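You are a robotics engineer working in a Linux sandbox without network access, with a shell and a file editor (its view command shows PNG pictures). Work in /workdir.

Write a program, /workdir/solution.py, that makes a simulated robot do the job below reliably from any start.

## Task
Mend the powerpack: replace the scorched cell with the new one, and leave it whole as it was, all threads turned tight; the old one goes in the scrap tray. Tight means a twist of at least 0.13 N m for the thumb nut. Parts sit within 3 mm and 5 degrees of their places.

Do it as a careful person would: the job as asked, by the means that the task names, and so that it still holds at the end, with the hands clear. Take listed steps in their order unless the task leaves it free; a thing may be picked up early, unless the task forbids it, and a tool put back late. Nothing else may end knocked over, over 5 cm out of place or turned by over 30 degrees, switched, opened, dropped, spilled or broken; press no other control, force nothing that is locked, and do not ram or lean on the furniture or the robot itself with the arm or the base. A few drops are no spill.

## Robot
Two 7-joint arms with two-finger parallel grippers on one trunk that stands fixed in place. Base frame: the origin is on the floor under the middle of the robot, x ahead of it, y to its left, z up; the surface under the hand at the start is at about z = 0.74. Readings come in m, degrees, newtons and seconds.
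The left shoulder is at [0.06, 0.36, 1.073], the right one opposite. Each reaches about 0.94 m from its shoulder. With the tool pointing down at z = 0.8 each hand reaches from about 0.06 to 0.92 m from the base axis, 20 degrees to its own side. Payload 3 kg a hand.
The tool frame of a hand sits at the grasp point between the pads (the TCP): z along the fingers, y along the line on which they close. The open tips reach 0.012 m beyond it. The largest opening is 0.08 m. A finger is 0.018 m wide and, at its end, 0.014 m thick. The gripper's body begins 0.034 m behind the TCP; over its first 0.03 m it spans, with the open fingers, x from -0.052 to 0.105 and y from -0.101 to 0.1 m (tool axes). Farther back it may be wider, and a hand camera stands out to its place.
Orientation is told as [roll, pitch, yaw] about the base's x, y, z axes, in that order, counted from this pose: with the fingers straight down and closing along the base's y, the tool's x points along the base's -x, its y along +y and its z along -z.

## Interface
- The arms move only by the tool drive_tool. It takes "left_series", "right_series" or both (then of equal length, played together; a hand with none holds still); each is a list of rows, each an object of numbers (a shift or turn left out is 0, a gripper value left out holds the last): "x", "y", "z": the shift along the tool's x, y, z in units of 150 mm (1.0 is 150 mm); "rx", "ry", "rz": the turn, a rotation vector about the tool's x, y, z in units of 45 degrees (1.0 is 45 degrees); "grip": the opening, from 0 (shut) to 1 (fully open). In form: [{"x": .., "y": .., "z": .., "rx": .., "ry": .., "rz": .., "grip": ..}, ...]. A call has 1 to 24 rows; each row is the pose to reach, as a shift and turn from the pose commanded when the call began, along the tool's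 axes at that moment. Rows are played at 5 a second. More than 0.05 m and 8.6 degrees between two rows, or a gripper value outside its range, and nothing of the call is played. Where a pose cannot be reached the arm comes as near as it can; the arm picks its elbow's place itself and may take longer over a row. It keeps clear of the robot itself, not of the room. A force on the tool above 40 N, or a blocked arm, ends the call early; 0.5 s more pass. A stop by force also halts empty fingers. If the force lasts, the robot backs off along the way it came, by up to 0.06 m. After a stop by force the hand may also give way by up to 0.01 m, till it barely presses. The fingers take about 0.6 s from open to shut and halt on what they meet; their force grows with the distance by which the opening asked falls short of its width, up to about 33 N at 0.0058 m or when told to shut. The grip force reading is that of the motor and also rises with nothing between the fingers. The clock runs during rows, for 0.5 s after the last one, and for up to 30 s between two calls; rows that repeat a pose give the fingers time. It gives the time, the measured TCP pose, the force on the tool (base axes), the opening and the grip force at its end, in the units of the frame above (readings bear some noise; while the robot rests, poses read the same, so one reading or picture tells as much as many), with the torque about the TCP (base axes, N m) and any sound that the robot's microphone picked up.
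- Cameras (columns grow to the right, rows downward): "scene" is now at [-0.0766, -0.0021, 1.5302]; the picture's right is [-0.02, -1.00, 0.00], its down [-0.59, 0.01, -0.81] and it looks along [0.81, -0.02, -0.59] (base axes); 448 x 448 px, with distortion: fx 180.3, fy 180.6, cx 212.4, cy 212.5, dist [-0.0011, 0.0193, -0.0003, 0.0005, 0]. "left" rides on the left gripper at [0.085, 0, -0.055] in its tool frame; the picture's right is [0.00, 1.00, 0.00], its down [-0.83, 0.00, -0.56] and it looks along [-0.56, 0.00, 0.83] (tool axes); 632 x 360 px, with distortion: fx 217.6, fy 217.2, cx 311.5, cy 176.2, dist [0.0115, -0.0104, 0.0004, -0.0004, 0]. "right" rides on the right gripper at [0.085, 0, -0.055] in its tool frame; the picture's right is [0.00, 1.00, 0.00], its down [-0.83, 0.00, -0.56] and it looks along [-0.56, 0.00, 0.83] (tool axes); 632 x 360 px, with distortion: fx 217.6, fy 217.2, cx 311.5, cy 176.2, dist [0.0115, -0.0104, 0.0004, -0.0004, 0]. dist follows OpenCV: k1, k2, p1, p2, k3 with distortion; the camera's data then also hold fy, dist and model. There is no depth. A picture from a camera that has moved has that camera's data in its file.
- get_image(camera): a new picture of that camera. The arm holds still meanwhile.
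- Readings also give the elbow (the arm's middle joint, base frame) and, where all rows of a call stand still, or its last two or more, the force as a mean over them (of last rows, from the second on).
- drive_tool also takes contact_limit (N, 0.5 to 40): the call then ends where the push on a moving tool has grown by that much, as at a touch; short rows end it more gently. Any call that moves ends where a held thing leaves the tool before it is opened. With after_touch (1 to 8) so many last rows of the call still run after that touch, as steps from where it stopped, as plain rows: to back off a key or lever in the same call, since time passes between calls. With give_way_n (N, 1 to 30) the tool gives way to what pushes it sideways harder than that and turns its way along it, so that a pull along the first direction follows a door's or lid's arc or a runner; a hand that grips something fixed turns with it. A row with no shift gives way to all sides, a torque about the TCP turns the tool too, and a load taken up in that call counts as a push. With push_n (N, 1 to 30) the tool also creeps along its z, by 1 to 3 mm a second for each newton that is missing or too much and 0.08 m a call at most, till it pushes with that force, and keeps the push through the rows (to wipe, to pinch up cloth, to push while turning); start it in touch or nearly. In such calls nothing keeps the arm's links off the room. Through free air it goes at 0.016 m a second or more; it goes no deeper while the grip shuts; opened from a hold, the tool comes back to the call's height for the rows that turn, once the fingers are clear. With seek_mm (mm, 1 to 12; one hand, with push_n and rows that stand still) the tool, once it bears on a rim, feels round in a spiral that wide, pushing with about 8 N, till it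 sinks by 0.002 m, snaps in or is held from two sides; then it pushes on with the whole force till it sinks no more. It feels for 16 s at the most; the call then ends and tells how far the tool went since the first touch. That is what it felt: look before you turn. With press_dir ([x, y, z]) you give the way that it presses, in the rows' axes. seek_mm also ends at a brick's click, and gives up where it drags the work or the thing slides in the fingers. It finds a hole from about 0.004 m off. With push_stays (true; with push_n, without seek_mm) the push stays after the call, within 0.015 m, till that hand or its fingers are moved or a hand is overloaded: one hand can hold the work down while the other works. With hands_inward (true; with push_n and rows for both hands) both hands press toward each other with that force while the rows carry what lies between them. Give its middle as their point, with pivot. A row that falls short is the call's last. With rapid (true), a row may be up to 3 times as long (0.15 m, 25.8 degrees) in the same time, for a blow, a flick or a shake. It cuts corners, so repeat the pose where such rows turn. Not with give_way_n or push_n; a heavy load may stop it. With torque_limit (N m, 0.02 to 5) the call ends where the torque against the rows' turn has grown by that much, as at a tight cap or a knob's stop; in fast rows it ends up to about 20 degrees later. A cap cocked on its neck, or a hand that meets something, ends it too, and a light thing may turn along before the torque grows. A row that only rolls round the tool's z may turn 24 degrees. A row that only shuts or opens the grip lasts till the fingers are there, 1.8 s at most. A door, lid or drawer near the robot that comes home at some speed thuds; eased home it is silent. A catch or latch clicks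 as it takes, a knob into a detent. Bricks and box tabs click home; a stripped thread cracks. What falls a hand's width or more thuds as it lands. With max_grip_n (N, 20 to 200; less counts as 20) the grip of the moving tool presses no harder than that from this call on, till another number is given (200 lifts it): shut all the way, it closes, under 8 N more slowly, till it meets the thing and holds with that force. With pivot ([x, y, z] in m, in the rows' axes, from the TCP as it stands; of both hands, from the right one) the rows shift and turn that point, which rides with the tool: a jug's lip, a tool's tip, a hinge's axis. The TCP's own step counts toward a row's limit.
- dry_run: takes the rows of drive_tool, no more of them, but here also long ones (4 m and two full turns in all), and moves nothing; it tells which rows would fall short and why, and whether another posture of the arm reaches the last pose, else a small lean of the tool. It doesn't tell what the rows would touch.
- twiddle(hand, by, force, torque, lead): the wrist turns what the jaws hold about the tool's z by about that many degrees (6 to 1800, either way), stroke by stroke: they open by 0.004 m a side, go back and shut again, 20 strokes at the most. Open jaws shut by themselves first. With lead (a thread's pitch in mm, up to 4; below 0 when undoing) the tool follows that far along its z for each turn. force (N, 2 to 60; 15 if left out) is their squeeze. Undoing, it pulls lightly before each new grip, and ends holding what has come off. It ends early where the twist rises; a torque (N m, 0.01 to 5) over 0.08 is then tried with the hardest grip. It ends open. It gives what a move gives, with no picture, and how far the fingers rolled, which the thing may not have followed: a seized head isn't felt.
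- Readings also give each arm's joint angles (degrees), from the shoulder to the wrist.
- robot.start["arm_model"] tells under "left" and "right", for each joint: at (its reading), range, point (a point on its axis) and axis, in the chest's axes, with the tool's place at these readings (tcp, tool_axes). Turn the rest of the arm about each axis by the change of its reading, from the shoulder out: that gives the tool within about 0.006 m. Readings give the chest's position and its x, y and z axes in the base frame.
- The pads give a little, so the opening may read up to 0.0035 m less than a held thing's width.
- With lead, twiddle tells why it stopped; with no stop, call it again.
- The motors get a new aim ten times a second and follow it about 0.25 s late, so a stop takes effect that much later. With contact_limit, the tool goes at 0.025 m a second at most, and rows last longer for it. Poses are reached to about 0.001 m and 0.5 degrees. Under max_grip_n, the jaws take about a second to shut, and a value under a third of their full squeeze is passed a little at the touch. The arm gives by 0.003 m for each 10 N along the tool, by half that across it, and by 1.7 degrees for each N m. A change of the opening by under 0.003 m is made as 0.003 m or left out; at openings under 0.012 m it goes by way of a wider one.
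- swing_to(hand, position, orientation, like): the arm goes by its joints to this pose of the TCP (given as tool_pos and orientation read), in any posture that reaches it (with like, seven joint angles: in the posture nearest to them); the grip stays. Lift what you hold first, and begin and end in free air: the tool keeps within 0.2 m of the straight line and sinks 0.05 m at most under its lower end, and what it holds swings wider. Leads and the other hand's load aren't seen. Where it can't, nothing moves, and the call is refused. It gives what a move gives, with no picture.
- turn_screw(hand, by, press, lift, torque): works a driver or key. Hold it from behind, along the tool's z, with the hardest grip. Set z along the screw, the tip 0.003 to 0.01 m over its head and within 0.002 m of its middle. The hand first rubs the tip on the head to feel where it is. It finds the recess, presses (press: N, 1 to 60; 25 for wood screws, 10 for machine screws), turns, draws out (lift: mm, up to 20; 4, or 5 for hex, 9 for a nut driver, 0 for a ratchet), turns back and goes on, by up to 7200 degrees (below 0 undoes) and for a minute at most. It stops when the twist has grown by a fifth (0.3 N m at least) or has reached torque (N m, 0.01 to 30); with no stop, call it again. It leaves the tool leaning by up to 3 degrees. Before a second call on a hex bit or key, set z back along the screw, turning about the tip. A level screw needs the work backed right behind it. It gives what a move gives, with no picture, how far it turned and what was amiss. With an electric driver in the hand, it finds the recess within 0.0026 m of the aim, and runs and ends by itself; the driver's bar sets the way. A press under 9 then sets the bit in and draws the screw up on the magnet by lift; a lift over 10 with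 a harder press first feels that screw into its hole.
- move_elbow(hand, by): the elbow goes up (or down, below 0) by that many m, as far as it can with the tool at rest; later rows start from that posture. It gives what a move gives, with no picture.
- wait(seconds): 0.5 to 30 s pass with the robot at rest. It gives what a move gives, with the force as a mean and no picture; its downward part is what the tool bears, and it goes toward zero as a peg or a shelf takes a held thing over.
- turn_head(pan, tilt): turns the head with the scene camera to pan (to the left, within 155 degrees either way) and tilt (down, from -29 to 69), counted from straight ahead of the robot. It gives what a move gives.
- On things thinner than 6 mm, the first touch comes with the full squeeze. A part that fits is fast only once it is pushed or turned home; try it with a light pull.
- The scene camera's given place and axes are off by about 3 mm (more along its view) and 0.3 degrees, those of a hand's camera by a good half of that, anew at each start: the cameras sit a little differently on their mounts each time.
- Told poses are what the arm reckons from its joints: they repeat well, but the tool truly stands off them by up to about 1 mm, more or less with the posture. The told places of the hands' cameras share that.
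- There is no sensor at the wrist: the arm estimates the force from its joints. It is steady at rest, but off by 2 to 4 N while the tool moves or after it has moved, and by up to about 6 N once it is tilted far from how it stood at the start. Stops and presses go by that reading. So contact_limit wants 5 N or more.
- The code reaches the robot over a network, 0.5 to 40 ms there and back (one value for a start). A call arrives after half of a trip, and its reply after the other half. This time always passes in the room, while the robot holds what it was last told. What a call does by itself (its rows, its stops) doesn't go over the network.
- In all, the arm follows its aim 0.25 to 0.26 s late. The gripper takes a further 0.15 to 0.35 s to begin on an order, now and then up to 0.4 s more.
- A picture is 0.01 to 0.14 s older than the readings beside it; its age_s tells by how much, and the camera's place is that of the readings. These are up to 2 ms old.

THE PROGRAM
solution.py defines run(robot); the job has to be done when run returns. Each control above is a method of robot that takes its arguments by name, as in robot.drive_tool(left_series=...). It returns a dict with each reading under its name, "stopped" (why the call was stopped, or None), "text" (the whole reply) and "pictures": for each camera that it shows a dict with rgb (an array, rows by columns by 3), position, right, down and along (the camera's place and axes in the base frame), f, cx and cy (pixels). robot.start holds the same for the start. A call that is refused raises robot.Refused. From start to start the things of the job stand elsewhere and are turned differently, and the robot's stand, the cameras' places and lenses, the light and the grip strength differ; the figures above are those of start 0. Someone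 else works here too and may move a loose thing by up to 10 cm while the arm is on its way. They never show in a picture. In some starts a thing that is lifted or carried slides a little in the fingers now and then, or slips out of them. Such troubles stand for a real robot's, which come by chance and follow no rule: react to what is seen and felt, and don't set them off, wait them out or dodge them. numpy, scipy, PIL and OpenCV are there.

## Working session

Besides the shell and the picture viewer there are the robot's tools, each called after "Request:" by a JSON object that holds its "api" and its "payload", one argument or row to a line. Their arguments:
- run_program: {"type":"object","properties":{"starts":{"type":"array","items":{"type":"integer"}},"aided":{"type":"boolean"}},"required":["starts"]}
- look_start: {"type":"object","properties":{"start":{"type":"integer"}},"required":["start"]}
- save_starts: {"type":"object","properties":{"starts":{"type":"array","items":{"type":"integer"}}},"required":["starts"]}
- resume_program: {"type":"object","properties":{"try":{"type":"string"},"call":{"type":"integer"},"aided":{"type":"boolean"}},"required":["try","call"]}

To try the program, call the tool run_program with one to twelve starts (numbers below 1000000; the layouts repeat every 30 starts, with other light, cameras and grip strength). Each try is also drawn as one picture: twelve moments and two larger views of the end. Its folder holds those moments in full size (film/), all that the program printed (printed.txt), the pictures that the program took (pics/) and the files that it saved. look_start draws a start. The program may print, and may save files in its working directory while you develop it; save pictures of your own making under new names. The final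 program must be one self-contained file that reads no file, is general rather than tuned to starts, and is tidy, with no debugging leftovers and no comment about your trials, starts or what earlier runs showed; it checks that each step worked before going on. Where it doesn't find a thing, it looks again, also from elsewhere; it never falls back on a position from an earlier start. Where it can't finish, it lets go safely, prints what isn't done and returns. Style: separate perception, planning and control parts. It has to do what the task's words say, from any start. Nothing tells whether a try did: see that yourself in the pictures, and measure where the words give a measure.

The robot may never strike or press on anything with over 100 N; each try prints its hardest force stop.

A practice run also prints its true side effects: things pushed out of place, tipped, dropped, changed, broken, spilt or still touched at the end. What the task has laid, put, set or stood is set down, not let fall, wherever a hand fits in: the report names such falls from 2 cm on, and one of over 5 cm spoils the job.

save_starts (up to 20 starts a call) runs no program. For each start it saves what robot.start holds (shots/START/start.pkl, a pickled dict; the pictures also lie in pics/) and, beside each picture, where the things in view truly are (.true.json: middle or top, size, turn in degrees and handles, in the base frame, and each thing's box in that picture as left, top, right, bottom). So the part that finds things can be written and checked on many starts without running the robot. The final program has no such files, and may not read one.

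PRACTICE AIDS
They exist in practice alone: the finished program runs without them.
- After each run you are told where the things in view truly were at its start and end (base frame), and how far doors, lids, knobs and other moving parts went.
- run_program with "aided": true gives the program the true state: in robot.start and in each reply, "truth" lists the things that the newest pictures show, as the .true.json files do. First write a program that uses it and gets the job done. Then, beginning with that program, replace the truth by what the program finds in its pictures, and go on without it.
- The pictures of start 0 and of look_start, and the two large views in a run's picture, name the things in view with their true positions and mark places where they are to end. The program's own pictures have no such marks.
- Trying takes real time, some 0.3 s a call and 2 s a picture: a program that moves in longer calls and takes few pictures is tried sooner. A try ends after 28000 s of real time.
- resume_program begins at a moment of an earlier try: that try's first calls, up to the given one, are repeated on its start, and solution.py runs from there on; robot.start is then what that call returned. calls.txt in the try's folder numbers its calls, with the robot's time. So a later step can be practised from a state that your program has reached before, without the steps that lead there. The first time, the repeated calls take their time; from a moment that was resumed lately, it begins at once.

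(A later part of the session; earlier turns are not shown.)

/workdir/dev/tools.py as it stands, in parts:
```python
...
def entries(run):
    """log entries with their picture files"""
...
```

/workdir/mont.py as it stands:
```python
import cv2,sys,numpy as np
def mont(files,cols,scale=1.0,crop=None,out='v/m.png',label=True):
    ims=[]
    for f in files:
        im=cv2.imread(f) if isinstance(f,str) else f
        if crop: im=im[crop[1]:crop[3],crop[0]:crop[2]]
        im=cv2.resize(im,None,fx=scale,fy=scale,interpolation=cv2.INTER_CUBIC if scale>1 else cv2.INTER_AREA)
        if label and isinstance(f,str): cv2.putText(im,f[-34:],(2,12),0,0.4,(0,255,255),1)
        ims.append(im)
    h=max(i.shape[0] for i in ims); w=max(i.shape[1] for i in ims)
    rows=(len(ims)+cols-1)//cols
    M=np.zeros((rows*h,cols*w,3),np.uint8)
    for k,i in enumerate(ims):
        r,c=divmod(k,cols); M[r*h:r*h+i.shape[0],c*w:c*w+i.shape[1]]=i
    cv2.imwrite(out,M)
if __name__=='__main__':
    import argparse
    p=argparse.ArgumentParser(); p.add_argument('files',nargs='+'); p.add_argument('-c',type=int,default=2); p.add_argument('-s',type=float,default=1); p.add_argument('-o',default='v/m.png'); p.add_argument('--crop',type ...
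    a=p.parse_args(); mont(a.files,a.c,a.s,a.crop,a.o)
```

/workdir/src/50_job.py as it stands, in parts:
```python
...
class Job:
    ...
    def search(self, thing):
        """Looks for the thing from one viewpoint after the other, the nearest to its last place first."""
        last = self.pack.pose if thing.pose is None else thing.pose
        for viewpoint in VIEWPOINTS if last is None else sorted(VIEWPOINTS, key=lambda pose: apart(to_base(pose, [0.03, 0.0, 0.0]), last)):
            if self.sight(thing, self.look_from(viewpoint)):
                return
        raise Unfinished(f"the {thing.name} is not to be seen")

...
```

```bash
cd /workdir && cat brief.sh dev/hook.py dev/tools.py dev/ed.py dev/show.py dev/x_chaos.py dev/x_samples.py; ls dev runs
```

```text
#!/bin/sh
# brief.sh runs... : condensed traces
for r in "$@"; do echo "== $r"; grep -E "${PAT:-PRINT|STOP|DROP|LANDED|False|SLID|search|Error|not free}" $r/trace.txt | sed -E 's/drive_tool stopped in row [0-9]+ \((right|left) hand\): //; s/; the commanded pose is now[a-z ]*//; s/\.0\b//g; s/  +/ /g; s/thumb //; s/While trying to //' | cut -c1-${W:-170} | head -${N:-30}; done


# ---- development hooks
import traceback as _tb, json as _json, sys as _sys, time as _time, builtins as _bi
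_LOG=[]; _T=[0.0]; _OUT=open('trace.txt','w')
def say(*a):
    _bi.print('%6.1f'%_T[0],*a,file=_OUT,flush=True)
def print(*a): say('PRINT',*a); _bi.print(*a)
np.set_printoptions(suppress=True,linewidth=200,precision=2)
def _f(p): return 'None' if p is None else '[%.1f %.1f %.1f | %.1f %.1f %.1f]'%(p[0]*1e3,p[1]*1e3,p[2]*1e3,*p[3:])
class _Spy:
    def __init__(s,r): s.r=r; s.start=r.start; s.Refused=r.Refused; s.n=0; s.truth=None
    def __getattr__(s,name):
        def call(**k):
            s.n+=1
            rep=getattr(s.r,name)(**k)
            if 't' in rep: _T[0]=rep['t']
            if 'right_joint angles' in rep: s.joints={k:rep[k+'_joint angles'] for k in ('left','right')}
            st=rep.get('stopped')
            if st and 'as much as was asked' not in st and name!='twiddle': say('  #%d STOP'%s.n,name,st[:150],rep.get('right_tool_pos'),rep.get('right_force'),rep.get('right_finger_gap'))
            if name=='twiddle': say('  #%d twiddle'%s.n,k['by'],k.get('torque'),'->',rep.get('fingers rolled'),rep['right_tool_pos'],rep['right_orientation'],st)
            extra=[l for l in rep.get('text','').split('\n') if any(w in l for w in ('sound','heard','thud','click','crack','short'))]
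            if extra: say('  #%d'%s.n,extra)
            if name=='get_image':
                t=rep.get('truth'); s.truth=(t['things'] if isinstance(t,dict) else t) or []
            return rep
        return call
_look=Hand.look
def _look2(self):
    v=_look(self); r=self.robot
    _LOG.append(dict(n=r.n,joints=r.joints[self.side],side=self.side,pose=self.pose.tolist(),mount=self.mount.tolist(),gap=self.gap,truth=r.truth,t=_T[0],held=self.held and self.held.name,hold=None if self.hold is None else self.hold.tolist(),by=[f.name for f in _tb.extract_stack()[::-1][1:8] if f.name!='g']))
    _json.dump(_LOG,open('log.json','w')); _look2.spy=r
    return v
Hand.look=_look2
_NAMES={'powerpack':'powerpack base','lid':'contact lid','frame':'cell frame'}
def _true(name,pose):
    c=[x for x in (_look2.spy.truth or []) if x['name']==_NAMES.get(name,name) and 'centre' in x]
    if not c or pose is None: return ''
    x=min(c,key=lambda x:np.hypot(x['centre'][0]-pose[0],x['centre'][1]-pose[1])); return 'true %s yaw %s tilt %s'%(x['centre'],x['yaw'],x.get('tilt'))
def _wrap(cls,name,after=None):
    f=getattr(cls,name)
    def g(self,*a,**k):
        if after is None: say('#%d'%self.hand.robot.n,name,*[getattr(x,'name',None) or (_f(x) if isinstance(x,np.ndarray) else x if not callable(x) else '') for x in a])
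        r=f(self,*a,**k)
        if after: after(self,r,*a)
        return r
    setattr(cls,name,g)
for _n in ('remove_nut','remove_lid','remove_frame','scrap_old','insert_new','replace_frame','replace_lid','replace_nut','tighten_nut','check_tray','search','pick_up','set_down','seat','straighten','make_room'):
    if hasattr(Job,_n): _wrap(Job,_n)
_wrap(Job,'inspect',lambda s,r:say('  #%d pack'%s.hand.robot.n,_f(s.pack.pose),'lid' if s.pack.lid else 'frame' if s.pack.frame else ''.join('x' if s.pack.cells.get(k) else 'o' if k in s.pack.cells else '-' for k in range(4)),{k:round(float(v)*1e3,1) for k,v in s.pack.nuts.items()},_true('powerpack',s.pack.pose)))
_wrap(Job,'sight',lambda s,r,t,*a:(t is not s.pack or not r) and say('  #%d sight'%s.hand.robot.n,t.name,r,_f(t.pose),_true(t.name,t.pose)))
_wrap(Job,'calibrate',lambda s,r:say('  mount',_f(s.hand.mount),'seat',_f(s.lid_seat)))
_wrap(Job,'seat_lid',lambda s,r:say('  frame shows',s.pack.frame))
_wrap(Table,'still_free',lambda s,r,v,t,p:r or say('  not free',_f(p)))
_wrap(Hand,'lower',lambda s,r,h,*a:r and say('  #%d touch %.1f over %.1f'%(s.robot.n,(r-h)*1e3,h*1e3),_f(s.pose)))
_wrap(Hand,'take',lambda s,r,*a:say('  #%d take'%s.robot.n,s.side[0],s.gap,_f(s.hold),'hand %.0f %.0f'%(s.pose[4],s.pose[5])))
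_rh=read_hold
def read_hold(view,thing,hold):
    h=_rh(view,thing,hold); w=compose(view.frame,h); c=to_base(w,[0,0,{'lid':0.0075,'frame':0.0045,'thumb nut':0.0065}.get(thing.name,0.033)])
    say('  #%d hold'%_look2.spy.n,'same' if h is hold else 'SLID',_f(h),'centre',(c*1e3).round(1),_true(thing.name,w)); return h
_run=run
def run(robot):
    try: _run(_Spy(robot))
    finally: say('end')
import json,glob,os,sys
import numpy as np, cv2
np.set_printoptions(suppress=True,linewidth=200,precision=2)
src=''.join(open(f).read() for f in sorted(glob.glob('/workdir/src/*.py')))
exec(compile(src,'src','exec'),globals())
def F(p): return 'None' if p is None else '[%.1f %.1f %.1f | %.1f %.1f %.1f]'%(p[0]*1e3,p[1]*1e3,p[2]*1e3,*p[3:])
def entries(run):
    """log entries with their picture files"""
    run=run if '/' in run else '/workdir/runs/'+run
    log=json.load(open(run+'/log.json'))
    fs={s:[f for f in sorted(glob.glob(run+'/pics/*_%s.png'%s),key=lambda f:int(os.path.basename(f).split('_')[0])) if not os.path.basename(f).startswith('000_')] for s in ('left','right')}
    for s in fs:
        L=[l for l in log if l['side']==s]
        if len(L)==len(fs[s]):
            for l,f in zip(L,fs[s]): l['file']=f
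        else:
            P=[(f,np.array(json.load(open(f[:-4]+'.json'))['position'])) for f in fs[s]]; k=0
            for l in L:
                eye=to_base(np.array(l['pose']),View.EYE)
                while k<len(P) and np.linalg.norm(P[k][1]-eye)>0.006: k+=1
                if k<len(P): l['file']=P[k][0]; k+=1
    last={s:[l for l in log if l['side']==s][-1]['mount'] for s in fs if any(l['side']==s for l in log)}
    for l in log: l['final']=last[l['side']]; l['by']=[x for x in l['by'] if x!='_look2']
    return [l for l in log if 'file' in l]
def view(l,final=True):
    f=l['file']; d=json.load(open(f[:-4]+'.json')); d['rgb']=cv2.imread(f)[:,:,::-1].copy()
    v=View(d,np.array(l['pose']),np.array(l['final' if final else 'mount']),l['gap']); v.rgb=d['rgb']; v.log=l; return v
def true(l,name,near=None):
    c=[x for x in l['truth'] or [] if x['name']==name and 'centre' in x]
    if near is not None: c.sort(key=lambda x:np.hypot(x['centre'][0]-near[0],x['centre'][1]-near[1]))
    return c[0] if c else None
def draw(e,s=3,pad=25,crop=True):
    im=cv2.resize(e.view.rgb[:,:,::-1],None,fx=s,fy=s,interpolation=cv2.INTER_CUBIC)
    q=lambda p:tuple(np.int32(np.round(((p+0.5)*s-0.5)*16)).tolist())
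    for p,n,o,st in zip(e.pixels,e.normal,e.offset,e.strength):
        cv2.circle(im,q(p),16,(0,255,0) if st>0.3 and abs(o)<1.2 else (0,0,255),-1,cv2.LINE_AA,4)
        if st>0.3: cv2.line(im,q(p),q(p+n*o*4),(0,255,255),1,cv2.LINE_AA,4)
    if crop and len(e.pixels):
        l,t=np.maximum(0,(e.pixels.min(0)-pad)*s).astype(int); r,b=((e.pixels.max(0)+pad)*s).astype(int); im=im[t:b,l:r]
    return im
sys.path.insert(0,'/workdir')
from mont import mont
def sub(f,a,b):
    s=open(f).read(); assert s.count(a)==1,(f,a,s.count(a)); open(f,'w').write(s.replace(a,b))
def between(f,a,b,new):
    s=open(f).read(); i=s.index(a); j=s.index(b,i); open(f,'w').write(s[:i]+new+s[j:])
G,P,L,C,J=('/workdir/src/'+n+'.py' for n in ('10_geometry','20_percept','30_plan','40_control','50_job'))
from tools import *
ims=[]
for a in sys.argv[1:]:
    run,ns=a.split(':'); f={l['n']:l['file'] for l in entries(run)}
    for n in map(int,ns.split(',')):
        k=min(f,key=lambda x:abs(x-n)); im=cv2.imread(f[k]); cv2.putText(im,'%s %d'%(run,k),(2,12),0,0.45,(0,255,255),1); ims.append(im)
mont(ims,2,1.25 if len(ims)<=4 else 1.1,out='/workdir/v/a.png')

# ---- forced drops at random rows of the carrying moves
_RNG=[None]; _WATCH=[None]; _RATE={'thumb nut':1/70,'lid':1/45,'frame':1/45,'new cell':1/50,'scorched cell':1/50}; _SEED=1; _MOST=[5]
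_drive0=Hand._drive
def _drive1(self,poses,opening=None,**options):
    if _RNG[0] is None: _RNG[0]=np.random.RandomState(int(abs(self.robot.start['right_tool_pos'][0])*1e4)+_SEED)
    if self.held and opening is None and not options and len(poses)>=3 and _MOST[0]>0:
        hit=np.flatnonzero(_RNG[0].rand(len(poses))<_RATE[self.held.name])
        if len(hit):
            k=max(hit[0]-1,0); ps=(list(poses)+[poses[-1]]*3)[:k+4]; _MOST[0]-=1
            rows=[dict(self._row(p),grip=0.0 if i<k else min(1.0,(self.gap+0.008)/0.08)) for i,p in enumerate(ps)]
            self._call(self.robot.drive_tool,None,**{self.side+'_series':rows})
            say('DROP',self.held.name,'#%d'%self.robot.n,_f(ps[min(k+2,len(ps)-1)]),[f.name for f in _tb.extract_stack()[::-1][2:7]])
            _WATCH[0]=self.held.name; _drive0(self,[self.aim],0.0)
            return 'the held thing left the tool'
    return _drive0(self,poses,opening,**options)
Hand._drive=_drive1
_look3=Hand.look
def _look4(self):
    v=_look3(self)
    if _WATCH[0]:
        names=['contact lid','cell frame'] if _WATCH[0] in ('lid','frame') else [_WATCH[0]]
        c=[(t['name'][-5:],t['centre'],t['tilt'],t['yaw']) for t in self.robot.truth if t['name'] in names]
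        if len(c)>=(2 if _WATCH[0]=='thumb nut' else 1) and any(t['name']==_NAMES.get(_WATCH[0],_WATCH[0]) for t in self.robot.truth): say('LANDED #%d'%self.robot.n,c); _WATCH[0]=None
    return v
Hand.look=_look4

def _drop(job,rng,thing,lo,hi,along=None):
    """carry toward or away from the pack and open the fingers near it"""
    hand=job.hand; hand.rise(); a=hand.aim.copy(); name=_NAMES.get(thing.name,thing.name)
    if along is not None: a[:2]=to_base(job.pack.pose,[along,0,0])[:2]
    d=180+rng.uniform(-50,50); w=turned(0,0,d)[:,0]; off=rng.uniform(lo,hi); v=rng.choice([0.025,0.012,-0.012,-0.025])
    hand.move(a+at(*(w*(off-3*v))))
    rows=[dict(hand._row(hand.aim+at(*(w*v*k))),grip=0.0 if k<2 else min(1,(hand.gap+0.008)/0.08)) for k in range(1,6)]
    r=hand.robot.drive_tool(right_series=rows); hand._read(r); hand.aim=hand.pose.copy(); hand.held=hand.hold=None
    say('DROP',thing.name,'off %.0f dir %.0f v %.0f'%(off*1e3,d,v*1e3)); hand.rise(0.95); hand.robot.wait(seconds=2)
    seen=None
    for vp in sorted(VIEWPOINTS,key=lambda p:apart(to_base(p,[0.03,0,0]),a))[:2]:
        job.look_from(vp); c=[t for t in hand.robot.truth if t['name']==name and 'centre' in t and (t['name']!='thumb nut' or all(apart(t['centre'],o)>0.003 for o in _OLD))]
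        if name=='thumb nut': c.sort(key=lambda t:-min(apart(t['centre'],s) for s in studs(job.pack.pose)))
        seen=c[0] if c else seen
    if seen is None: say('LANDED unseen'); return
    c=np.array(seen['centre']); 
    if name=='thumb nut': _OLD.append(c)
    say('LANDED #%d'%hand.robot.n,name,'own',(to_own(job.pack.pose,c)*1e3).round(),'tilt',seen['tilt'],'yaw',seen['yaw'],seen.get('foot_top_z'),[(t['centre'],t['tilt']) for t in hand.robot.truth if name=='contact lid' and t['name']=='cell frame'])
    if c[2]>0.7 and reaches('right',c) and c[0]>0.3:
        for yaw in (90,0,180): job.look_from(at(c[0],c[1],max(0.9,c[2]+0.1),yaw=yaw))
    return seen
_OLD=[]
def run(robot):
    job=Job(_Spy(robot)); rng=np.random.RandomState(int(abs(robot.start['right_tool_pos'][0])*1e4)); hand=job.hand
    try:
        job.take_stock()
        for end in ENDS:
            job.reach_nut(end); job.turn_nut(end,-3600,0.21); hand.take(job.nuts[end],hand.pose-at(z=Nut.hold_at)); job.lift(0.012)
            _drop(job,rng,job.nuts[end],0.005,0.04); job.inspect()
        job.take_off(job.lid,job.lid_seat); t=_drop(job,rng,job.lid,0.0,0.045)
        job.look_from(compose(job.pack.pose,at(0.0,-0.01,0.2,yaw=-90)))
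        T={t['name']:t for t in hand.robot.truth}
        if 'contact lid' in T and T['contact lid']['foot_top_z'][1]>0.81: return
        if 'cell frame' in T and abs(T['cell frame']['centre'][2]-0.81)<0.002 and T['cell frame']['tilt']<2:
            job.take_off(job.frame,job.frame_seat); _drop(job,rng,job.frame,0.0,0.04); job.look_from(compose(job.pack.pose,at(0.0,-0.01,0.2,yaw=-90))); T={t['name']:t for t in hand.robot.truth}
        if 'cell frame' in T and T['cell frame']['foot_top_z'][1]>0.81: return
        job.take_off(job.old,at(SOCKET_X[1],0,SOCKET_FLOOR)); _drop(job,rng,job.old,0.0,0.02,rng.uniform(-0.13,-0.02))
    except (Unfinished,Mishap) as u: print('unfinished',u)
dev:
base.py
c1.py
c2.py
e1.py
e10.py
e11.py
e2.py
e3.py
e4.py
e5.py
e6.py
e7.py
e8.py
e9.py
ed.py
hand0.py
holds.py
hook.py
ph.py
show.py
t1.py
t2.py
t3.py
t4.py
t5.py
t6.py
t7.py
t8.py
t9.py
tools.py
tr.py
u1.py
u2.py
u3.py
u4.py
u5.py
u6.py
u7.py
u8.py
u9.py
v1.py
v2.py
v3.py
v4.py
v5.py
x1.py
x2.py
x_cell.py
x_chaos.py
x_nuts.py
x_photo.py
x_samples.py
x_stud.py
x_twist.py

runs:
002_start1
004_start1
005_start1
006_start1
007_start1
008_start1
009_start1
010_start1
011_start1
012_start1
013_start1
014_start1
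015_start1
016_start1
017_start1
018_start0
018_start12
018_start14
018_start19
018_start2
018_start25
018_start28
018_start3
018_start5
018_start7
018_start8
018_start9
019_start1
020_start1
020_start3
021_start1
021_start3
022_start12
022_start3
022_start5
022_start8
023_start1
023_start12
023_start3
023_start7
024_start3
025_start0
025_start10
025_start11
025_start4
025_start5
025_start6
025_start8
025_start9
026_start0
026_start5
026_start8
026_start9
027_start0
028_start0
029_start0
029_start1
029_start10
029_start11
029_start13
029_start2
029_start4
029_start5
029_start6
029_start7
029_start8
029_start9
030_start0
030_start11
030_start6
031_start0
031_start11
031_start6
032_start0
032_start6
033_start0
033_start11
033_start6
034_start0
034_start11
034_start6
035_start12
035_start14
035_start15
035_start16
035_start17
035_start18
035_start19
035_start20
035_start21
035_start22
035_start23
035_start3
036_start12
037_start0
037_start1
037_start10
037_start2
037_start24
037_start25
037_start26
037_start27
037_start4
037_start5
037_start6
037_start8
```

```bash
cd /workdir && PAT="DROP|LANDED" N=40 ./brief.sh runs/037_* | cut -c1-170 | head -150
```

```text
== runs/037_start0
 239.9 DROP nut off 38 dir 177 v 25
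 259.1 LANDED #51 nut own [61. 2. 96.] tilt 0 yaw -89 [0.83, 0.843] []
 476.2 DROP nut off 38 dir 141 v 12
 494.4 LANDED #88 nut own [152. 32. 6.] tilt 180 yaw -30 [0.74, 0.753] []
 531.2 DROP lid off 20 dir 176 v 25
 545.9 LANDED #117 contact lid own [ -6. -52. 12.] tilt 171 yaw -94 [0.74, 0.764] [([0.612, -0.097, 0.81], 0)]
 584.8 DROP frame off 15 dir 139 v 25
 599.3 LANDED #148 cell frame own [ -6. -49. 24.] tilt 171 yaw -94 [0.756, 0.773] []
 638.4 DROP scorched cell off 4 dir 195 v 25
 652.7 LANDED #179 scorched cell own [-90. -15. 15.] tilt 102 yaw 48 [0.738, 0.773] []
== runs/037_start1
 248.9 DROP nut off 30 dir 227 v -25
 263.1 LANDED #54 nut own [-97. 30. 6.] tilt 0 yaw 72 [0.74, 0.753] []
 487.9 DROP nut off 18 dir 180 v -25
 502.2 LANDED #91 nut own [65. 43. 6.] tilt 0 yaw 81 [0.74, 0.753] []
 541.4 DROP lid off 17 dir 188 v 25
 556.4 LANDED #122 contact lid own [ 1. -0. 82.] tilt 0 yaw -92 [0.815, 0.83] [([0.561, -0.044, 0.81], 0)]
== runs/037_start10
 247.1 DROP nut off 34 dir 228 v 12
 261.1 LANDED #52 nut own [-101. -30. 11.] tilt 90 yaw -37 [0.736, 0.765] []
 484.3 DROP nut off 38 dir 196 v 25
 498.9 LANDED #90 nut own [63. 14. 96.] tilt 0 yaw 88 [0.83, 0.843] []
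 535.8 DROP lid off 44 dir 213 v -25
 550.2 LANDED #119 contact lid own [-37. 51. 16.] tilt 0 yaw -94 [0.749, 0.764] [([0.454, -0.027, 0.744], 0)]
 589.5 DROP scorched cell off 0 dir 215 v -12
 603.9 LANDED #150 scorched cell own [-145. -30. 13.] tilt 90 yaw 48 [0.741, 0.766] []
== runs/037_start2
 244.2 DROP nut off 25 dir 153 v 12
 263.6 LANDED #57 nut own [-59. 13. 97.] tilt 0 yaw 76 [0.83, 0.843] []
 482.6 DROP nut off 38 dir 154 v -25
 496.2 LANDED #93 nut own [88. 46. 11.] tilt 90 yaw 69 [0.737, 0.764] []
 534.5 DROP lid off 13 dir 215 v -25
 549 LANDED #124 contact lid own [-19. 109. 7.] tilt 180 yaw -85 [0.74, 0.755] [([0.567, -0.069, 0.757], 90)]
 585 DROP scorched cell off 7 dir 199 v 12
 599.1 LANDED #153 scorched cell own [ 27. -171. 9.] tilt 90 yaw -176 [0.74, 0.759] []
== runs/037_start24
 247.1 DROP nut off 35 dir 202 v 12
 261.2 LANDED #56 nut own [-71. 17. 97.] tilt 0 yaw 83 [0.83, 0.843] []
 482.2 DROP nut off 39 dir 181 v 25
 496.7 LANDED #92 nut own [-66. 23. 96.] tilt 0 yaw 81 [0.83, 0.843] []
 533.9 DROP lid off 5 dir 145 v 12
 548.4 LANDED #122 contact lid own [ -2. -74. 8.] tilt 180 yaw -92 [0.74, 0.755] [([0.553, 0, 0.754], 141)]
 586.3 DROP scorched cell off 20 dir 148 v 25
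 600.4 LANDED #151 scorched cell own [-145. -36. 13.] tilt 90 yaw -142 [0.74, 0.766] []
== runs/037_start25
 247.8 DROP nut off 15 dir 176 v 25
 267 LANDED #55 nut own [-67. -14. 97.] tilt 0 yaw 78 [0.83, 0.843] []
 489.7 DROP nut off 37 dir 150 v 12
 503.4 LANDED #92 nut own [82. 40. 6.] tilt 180 yaw 101 [0.74, 0.753] []
 542.3 DROP lid off 38 dir 198 v -25
 551.7 LANDED #122 contact lid own [-23. 68. 32.] tilt 0 yaw -82 [0.765, 0.78] [([0.61, 0.006, 0.81], 0)]
 588.4 DROP frame off 24 dir 177 v 25
 598.2 LANDED #150 cell frame own [ 0. -1. 70.] tilt 0 yaw -91 [0.806, 0.815] []
== runs/037_start26
 247.6 DROP nut off 19 dir 196 v 25
 261.8 LANDED #54 nut own [-59. -11. 97.] tilt 0 yaw 84 [0.83, 0.843] []
 485.6 DROP nut off 6 dir 201 v 25
 495.8 LANDED #91 nut own [ 72. -12. 96.] tilt 0 yaw 78 [0.83, 0.843] []
 532.2 DROP lid off 6 dir 161 v 12
 546.8 LANDED #120 contact lid own [ 0. 0. 82.] tilt 0 yaw -91 [0.815, 0.83] [([0.511, -0.044, 0.81], 0)]
== runs/037_start27
 247.7 DROP nut off 5 dir 189 v 12
 261.8 LANDED #54 nut own [-71. -40. 6.] tilt 180 yaw 140 [0.74, 0.753] []
 485.9 DROP nut off 33 dir 173 v 12
 500.1 LANDED #92 nut own [72. 53. 6.] tilt 180 yaw 92 [0.74, 0.753] []
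 539 DROP lid off 29 dir 216 v -25
 550.6 LANDED #122 contact lid own [-29. 89. 7.] tilt 180 yaw -103 [0.74, 0.755] [([0.559, 0.056, 0.81], 0)]
 586.4 DROP frame off 40 dir 141 v -25
 597.8 LANDED #150 cell frame own [34. 45. 14.] tilt 36 yaw -93 [0.74, 0.767] []
 635.5 DROP scorched cell off 9 dir 207 v -25
 650 LANDED #181 scorched cell own [-73. 22. 41.] tilt 0 yaw -93 [0.748, 0.814] []
== runs/037_start4
 246.9 DROP nut off 32 dir 179 v 25
 266 LANDED #57 nut own [-65. 17. 97.] tilt 0 yaw 72 [0.83, 0.843] []
 489.1 DROP nut off 23 dir 220 v -25
 502.9 LANDED #93 nut own [46. 54. 6.] tilt 180 yaw 106 [0.74, 0.753] []
 541.9 DROP lid off 43 dir 130 v -25
 551.2 LANDED #123 contact lid own [41. 43. 22.] tilt 18 yaw -97 [0.748, 0.776] [([0.561, 0.048, 0.751], 21)]
 590.2 DROP scorched cell off 8 dir 224 v -25
 601.5 LANDED #153 scorched cell own [-106. 75. 9.] tilt 90 yaw -103 [0.736, 0.762] []
== runs/037_start5
 247.7 DROP nut off 11 dir 228 v 12
 262 LANDED #56 nut own [-57. -7. 100.] tilt 43 yaw 92 [0.825, 0.855] []
 482.9 DROP nut off 13 dir 131 v -12
 497.1 LANDED #94 nut own [70. 18. 14.] tilt 0 yaw 87 [0.748, 0.761] []
 534.6 DROP lid off 16 dir 223 v -25
 546.4 LANDED #122 contact lid own [-30. 80. 7.] tilt 180 yaw -73 [0.74, 0.755] [([0.511, 0.025, 0.756], 156)]
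 582.9 DROP scorched cell off 4 dir 158 v 12
 597.4 LANDED #151 scorched cell own [-150. 104. 9.] tilt 90 yaw 73 [0.737, 0.761] []
== runs/037_start6
 251.9 DROP nut off 7 dir 207 v 12
 266.3 LANDED #56 nut own [-59. -11. 98.] tilt 23 yaw 89 [0.827, 0.85] []
 491.6 DROP nut off 21 dir 215 v 25
 506.2 LANDED #94 nut own [ 72. -11. 98.] tilt 23 yaw 101 [0.827, 0.85] []
 544.9 DROP lid off 30 dir 141 v 12
 559.7 LANDED #125 contact lid own [ 7. 78. 7.] tilt 180 yaw -83 [0.74, 0.755] [([0.465, 0.015, 0.755], 149)]
 600 DROP scorched cell off 9 dir 203 v -25
 614.5 LANDED #156 scorched cell own [-100. -35. 9.] tilt 90 yaw -89 [0.737, 0.762] []
== runs/037_start8
 251.9 DROP nut off 7 dir 187 v -25
 266.1 LANDED #56 nut own [-70. 61. 6.] tilt 180 yaw 101 [0.74, 0.753] []
 490.5 DROP nut off 10 dir 174 v -12
 504.9 LANDED #94 nut own [67. 50. 6.] tilt 180 yaw 105 [0.74, 0.753] []
 542.2 DROP lid off 14 dir 204 v 25
 553.7 LANDED #123 contact lid own [ -5. -56. 12.] tilt 173 yaw -100 [0.74, 0.764] [([0.56, 0.056, 0.81], 0)]
 590.5 DROP frame off 35 dir 209 v -12
 602 LANDED unseen
 623.7 DROP scorched cell off 16 dir 190 v 12
 638 LANDED #175 scorched cell own [-55. 120. 9.] tilt 90 yaw 82 [0.737, 0.761] []
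```

```bash
cd /workdir && for r in runs/018_* runs/02[0-9]_* runs/035_*; do [ -f $r/trace.txt ] && grep -H -B3 -A1 -E "STOP.*(left the|slid|slip)" $r/trace.txt | sed -E 's/runs\///; s/\/trace.txt//' | cut -c1-210; done | head -120
```

```text
021_start1- 280.6   #184 take 0.0198 [-0.5 0.0 -13.8 | 0.0 -0.0 0.0]
021_start1- 281.9 #185 park thumb nut
021_start1- 281.9 #185 set_down [368.0 -56.0 740.0 | 0.0 0.0 150.0]
021_start1: 285.3   #187 STOP drive_tool stopped in row 10 (right hand): the held thing left the tool; the commanded pose is now the measured one [0.4664, -0.0174, 0.879] [-1.1, -0.2, -0.8]
021_start1- 285.3   #187 ['heard: thud']
023_start1-1233.6   #559 sight thumb nut True [448.0 -43.2 740.0 | 0.0 0.0 0.0] true [0.447, -0.043, 0.746] yaw 104.0 tilt 0
023_start1-1240.0   #564 take 0.0195 [-0.4 0.0 -14.0 | 0.0 -0.1 0.0]
023_start1-1241.3 #565 seat [63.0 0.0 95.0 | 0.0 0.0 0.0] 0.099 0.002
023_start1:1243.1   #566 STOP drive_tool stopped in row 7 (right hand): the held thing left the tool; the commanded pose is now the measured one [0.4479, -0.0438, 0.9044] [-1.2, 0.4, -1.3] 0.0
023_start1-1243.1   #566 ['heard: thud']
--
023_start1-1256.4   #576 sight thumb nut True [447.3 -44.3 740.0 | 0.0 0.0 0.0] true [0.447, -0.044, 0.746] yaw 105.0 tilt 0
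023_start1-1261.9   #580 take 0.0195 [-0.1 0.0 -13.9 | 0.0 0.3 0.0]
023_start1-1263.2 #581 seat [63.0 0.0 95.0 | 0.0 0.0 0.0] 0.099 0.002
023_start1:1267.3   #583 STOP drive_tool stopped in row 9 (right hand): the held thing left the tool; the commanded pose is now the measured one [0.4776, -0.0383, 0.9042] [-1.4, -0.4, 0.8] 0.0
023_start1-1268.4 PRINT While trying to screw the second thumb nut on: the thumb nut has left the fingers.
--
023_start1-1377.8   #696 touch 10.3 over 841.3 [575.1 20.1 851.6 | -0.1 5.1 84.7]
023_start1-1378.8 PRINT While trying to screw the second thumb nut on: the thumb nut does not go into its place.
023_start1-1383.0 #700 set_down [448.0 -44.0 740.0 | 0.0 0.0 0.0]
023_start1:1384.4   #701 STOP drive_tool stopped in row 5 (right hand): the held thing left the tool; the commanded pose is now the measured one [0.4499, -0.0434, 0.9023] [-2.3, -0.7, -0.4] 0.0
023_start1-1384.4   #701 ['heard: thud']
023_start7- 505.8   #94 pack [611.3 5.6 740.0 | 0.0 0.0 91.0] lid {} true [0.611, 0.006, 0.79] yaw -89.0 tilt 0
023_start7- 505.8 #94 remove_lid
023_start7- 515.5   #99 take 0.0436 [0.7 0.0 -13.5 | 0.0 -0.0 0.0]
023_start7: 517.2   #100 STOP drive_tool stopped in row 7 (right hand): the held thing left the tool; the commanded pose is now the measured one [0.6114, 0.0054, 0.8645] [0.5, 1.3, 0.0] 0.0
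023_start7- 518.5 PRINT While trying to take the lid off: the lid has left the fingers.
--
023_start7- 796.8   #287 sight lid True [458.9 76.0 740.0 | 0.0 0.0 1.1] true [0.461, 0.077, 0.747] yaw -179.0 tilt 0
023_start7- 802.7   #291 take 0.0436 [0.3 0.0 -13.2 | 0.0 0.1 0.0]
023_start7- 804.0 #292 seat [0.0 0.0 75.0 | 0.0 -0.0 0.0] 0.099 0.003
023_start7: 805.7   #293 STOP drive_tool stopped in row 7 (right hand): the held thing left the tool; the commanded pose is now the measured one [0.459, 0.0762, 0.9041] [-0.4, 1.5, 0.7] 0.0275
023_start7- 807.2 PRINT While trying to put the lid back: the lid has left the fingers.
--
023_start7-1434.8   #727 touch 9.0 over 843.3 [614.5 72.8 852.3 | -0.1 5.8 86.9]
023_start7-1435.7 PRINT While trying to screw the second thumb nut on: the thumb nut does not go into its place.
023_start7-1439.9 #731 set_down [492.0 8.0 740.0 | 0.0 0.0 0.0]
023_start7:1441.4   #732 STOP drive_tool stopped in row 5 (right hand): the held thing left the tool; the commanded pose is now the measured one [0.4943, 0.0071, 0.9024] [0.2, 0.4, -0.2] 0.0
023_start7-1441.4   #732 ['heard: thud']
--
023_start7-1608.2   #883 sight thumb nut True [489.4 -0.6 740.0 | 0.0 0.0 0.0] true [0.49, 0.0, 0.746] yaw -45.0 tilt 0
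023_start7-1613.7   #887 take 0.0196 [-0.3 0.0 -13.8 | 0.0 -0.0 0.0]
023_start7-1615.0 #888 seat [63.0 0.0 95.0 | 0.0 0.0 0.0] 0.099 0.002
023_start7:1618.5   #890 STOP drive_tool stopped in row 5 (right hand): the held thing left the tool; the commanded pose is now the measured one [0.5069, 0.0057, 0.9039] [0.2, 0.7, 0.7] 0.0
023_start7-1618.5   #890 ['heard: thud']
025_start6-  92.5   #57 sight new cell True [341.7 65.6 748.8 | 0.0 -90.0 21.9] true [0.312, 0.054, 0.749] yaw 112.0 tilt 90
025_start6- 101.1   #62 sight new cell True [349.3 69.7 748.8 | 0.0 -90.0 22.7] true [0.312, 0.054, 0.749] yaw 112.0 tilt 90
025_start6- 111.4   #70 take 0.0172 [47.3 0.0 -25.3 | 0.0 -70.2 0.0]
025_start6: 114.2   #72 STOP drive_tool stopped in row 5 (right hand): the held thing left the tool; the commanded pose is now the measured one [0.301, 0.0486, 0.8646] [2.1, 0.5, -1.1] 0.0
025_start6- 115.4 PRINT mishap the new cell has left the fingers
026_start5-  51.0 #30 pick_up new cell None
026_start5-  55.5   #33 sight new cell True [466.1 -10.1 740.0 | 0.0 0.0 0.0] true [0.466, -0.009, 0.773] yaw 30.0 tilt 0
026_start5-  63.1   #39 take r 0.0173 [0.3 0.0 -63.3 | 0.0 -0.0 -0.0] hand 0 60
026_start5:  66.5   #41 STOP drive_tool stopped in row 7 (right hand): the held thing left the tool; the commanded pose is now the measured one [0.4649, -0.0104, 0.9531] [-0.6, 0.1, -1.0] 0.0
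026_start5-  66.5   #41 ['heard: thud']
--
026_start5-  75.8 #48 pick_up new cell None
026_start5-  81.1   #51 sight new cell True [478.1 24.9 748.8 | 0.0 -90.0 69.7] true [0.466, -0.006, 0.749] yaw -20.0 tilt 90
026_start5-  89.0   #57 take r 0.0172 [46.1 -0.0 -23.9 | 0.0 -70.0 0.0] hand -20 70
026_start5:  94.1   #60 STOP drive_tool stopped in row 5 (right hand): the held thing left the tool; the commanded pose is now the measured one [0.3755, 0.0365, 0.9221] [1.3, -0.7, -1.1] 0.0
026_start5-  94.1   #60 ['heard: thud']
--
026_start5- 108.4 #68 pick_up new cell None
026_start5- 114.2   #71 sight new cell True [417.0 63.5 748.8 | 0.0 -90.0 266.2] true [0.419, 0.098, 0.749] yaw 177.0 tilt 90
026_start5- 121.7   #77 take r 0.0169 [-32.2 -0.0 -4.7 | 0.0 -89.8 180.0] hand 0 86
026_start5: 124.3   #79 STOP drive_tool stopped in row 4 (right hand): the held thing left the tool; the commanded pose is now the measured one [0.4185, 0.095, 0.8479] [-0.9, 0.1, -1.0] 0.0
026_start5- 124.3   #79 ['heard: thud']
026_start9-  50.2 #30 pick_up new cell None
026_start9-  55.4   #33 sight new cell True [600.1 38.8 740.0 | 0.0 0.0 0.0] true [0.6, 0.039, 0.773] yaw -91.0 tilt 0
026_start9-  60.3   #37 take r 0.0173 [0.1 -0.0 -63.3 | -0.0 0.1 0.0] hand -0 105
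026_start9:  65.0   #40 STOP drive_tool stopped in row 5 (right hand): the held thing left the tool; the commanded pose is now the measured one [0.5121, 0.09, 0.9517] [0.0, 1.3, -0.9] 0.0
026_start9-  65.0   #40 ['heard: thud']
029_start1- 434.9   #69 twiddle -1080.0 0.21 -> -900.0 [0.5607, 0.0176, 0.8481] [0.4, 0.4, -99.0] None
029_start1- 482.0   #72 twiddle -1080.0 0.21 -> -540.0 [0.5621, 0.0193, 0.8537] [0.5, 0.3, -98.6] it has come off its thread and is still held
029_start1- 483.2   #73 take r 0.0201 [0.1 0.1 -13.5 | 0.5 -0.0 0.0] hand 0 261
029_start1: 490.0   #76 STOP drive_tool stopped in row 20 (right hand): the held thing left the tool; the commanded pose is now the measured one [0.3598, -0.0671, 0.9034] [-0.3, 0.1, 0.4] 0.0
029_start1- 490.0   #76 ['heard: thud']
029_start13- 600.6   #166 sight new cell True [588.6 150.8 740.0 | 0.0 0.0 0.0] true [0.589, 0.152, 0.773] yaw -136.0 tilt 0
029_start13- 607.8   #172 take r 0.0173 [0.4 0.0 -63.7 | 0.0 -0.2 -0.0] hand 0 90
029_start13- 609.1 #173 seat [-11.3 0.0 8.0 | 0.0 0.0 0.0] 0.036 0.008
029_start13: 610.9   #174 STOP drive_tool stopped in row 6 (right hand): the held thing left the tool; the commanded pose is now the measured one [0.5885, 0.1507, 0.9491] [-1.9, -1.0, -1.9] 0.0
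029_start13- 610.9   #174 ['heard: thud']
029_start2- 676.8   #220 sight lid True [464.7 20.1 740.0 | 0.0 0.0 0.8] true [0.464, 0.02, 0.747] yaw -180.0 tilt 0
029_start2- 684.5   #226 take r 0.0483 [0.0 0.0 -13.3 | -0.0 0.1 -0.0] hand -0 -19
029_start2- 685.8 #227 seat [0.0 0.0 75.0 | 0.0 -0.0 0.0] 0.099 0.003
029_start2: 687.1   #228 STOP drive_tool stopped in row 4 (right hand): the held thing left the tool; the commanded pose is now the measured one [0.4645, 0.0194, 0.842] [-1.1, 0.7, 1.6] 0.0
029_start2- 688.4 PRINT While trying to put the lid back: the lid has left the fingers.
--
029_start2- 743.0   #269 sight thumb nut True [491.1 -47.1 740.0 | 0.0 0.0 0.0] true [0.491, -0.047, 0.746] yaw -177.0 tilt 0
029_start2- 750.0   #275 take r 0.0203 [-0.1 -0.0 -13.2 | -0.0 0.2 0.0] hand -0 30
029_start2- 751.3 #276 seat [-63.0 0.0 95.0 | 0.0 0.0 0.0] 0.099 0.002
029_start2: 754.8   #278 STOP drive_tool stopped in row 6 (right hand): the held thing left the tool; the commanded pose is now the measured one [0.51, -0.0459, 0.903] [-1.1, -0.1, 0.9] 0.0
029_start2- 754.8   #278 ['heard: thud']
029_start4- 614.8 #170 pick_up lid [0.0 0.0 75.0 | 0.0 -0.0 -0.0]
029_start4- 618.3   #173 sight lid True [461.2 -63.3 749.0 | 0.0 0.0 -0.5] true [0.461, -0.064, 0.756] yaw 180.0 tilt 0
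029_start4- 626.4   #179 take r 0.0449 [0.1 0.0 -12.6 | 0.0 -0.1 -0.0] hand 0 19
029_start4: 628.9   #181 STOP drive_tool stopped in row 5 (right hand): the held thing left the tool; the commanded pose is now the measured one [0.4597, -0.0631, 0.8633] [3.2, -0.3, 0.1] 0.0074
029_start4- 630.2 PRINT While trying to put the frame back: the lid has left the fingers.
029_start7- 585.7   #145 sight new cell True [721.4 51.4 740.0 | 0.0 0.0 0.0] true [0.723, 0.049, 0.773] yaw -110.0 tilt 0
029_start7- 593.3   #151 take l 0.0172 [-0.4 -0.0 -62.6 | 0.0 -0.0 0.0] hand 0 -60
029_start7- 600.3 #155 set_down [536.0 40.0 740.0 | 0.0 0.0 45.0]
029_start7: 601.7   #156 STOP drive_tool stopped in row 5 (left hand): the held thing left the tool; the commanded pose is now the measured one [0.3499, -0.4995, 1.1013] [0.5, 0.3, 0.2] 0.0796
029_start7- 601.7   #156 ['heard: thud']
035_start16- 565.7   #140 pack [511.7 -44.6 740.0 | 0.0 0.0 89.3] oxoo {} true [0.513, -0.044, 0.79] yaw -91.0 tilt 0
035_start16- 565.7 #140 scrap_old
035_start16- 574.0   #145 take r 0.0172 [0.1 0.0 -62.9 | 0.0 -0.2 -0.0] hand 0 89
035_start16: 575.8   #146 STOP drive_tool stopped in row 8 (right hand): the held thing left the tool; the commanded pose is now the measured one [0.5116, -0.0564, 0.8512] [-0.8, 2.4, 1.4] 0.0
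035_start16- 577.1 PRINT While trying to put the scorched cell in the tray: the scorched cell has left the fingers.
035_start19- 461.3   #76 twiddle -1080.0 0.21 -> -540.0 [0.5599, 0.1696, 0.8536] [0.8, -0.2, -99.7] it has come off its thread and is still held
035_start19- 462.0   #77 take r 0.0202 [-0.1 0.1 -13.9 | 0.8 0.0 0.0] hand -0 260
035_start19- 471.4 #82 set_down [408.0 32.0 740.0 | 0.0 0.0 45.0]
035_start19: 473.0   #83 STOP drive_tool stopped in row 5 (right hand): the held thing left the tool; the commanded pose is now the measured one [0.4083, 0.0328, 0.9045] [-3.0, 0.3, 0.6] 0.0
035_start19- 473.0   #83 ['heard: thud']
```

```bash
cd /workdir/dev && cat > w1.py <<'E'
from tools import *
import re
kind=sys.argv[1]; ims=[]
for r in sorted(glob.glob('/workdir/runs/037_*'),key=lambda r:int(r.split('start')[1])):
    E=entries(r)
    for line in open(r+'/trace.txt'):
        m=re.search(r'LANDED #(\d+) (.*?) own',line)
        if not m or not any(k in m.group(2) for k in kind.split(',')): continue
        n=int(m.group(1)); L=[l for l in E if l['n']>n][:3]
        for l in L[:int(sys.argv[2])]:
            im=cv2.imread(l['file'])[0:300,120:520].copy(); cv2.putText(im,'%s #%d %s'%(r.split('start')[1],l['n'],re.search(r'tilt \d+',line).group(0)),(2,12),0,0.45,(0,255,255),1); ims.append(im)
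mont(ims,4,1.0,out='/workdir/v/a.png')
E
python3 w1.py lid,frame 1
```

```text
(no output)
```

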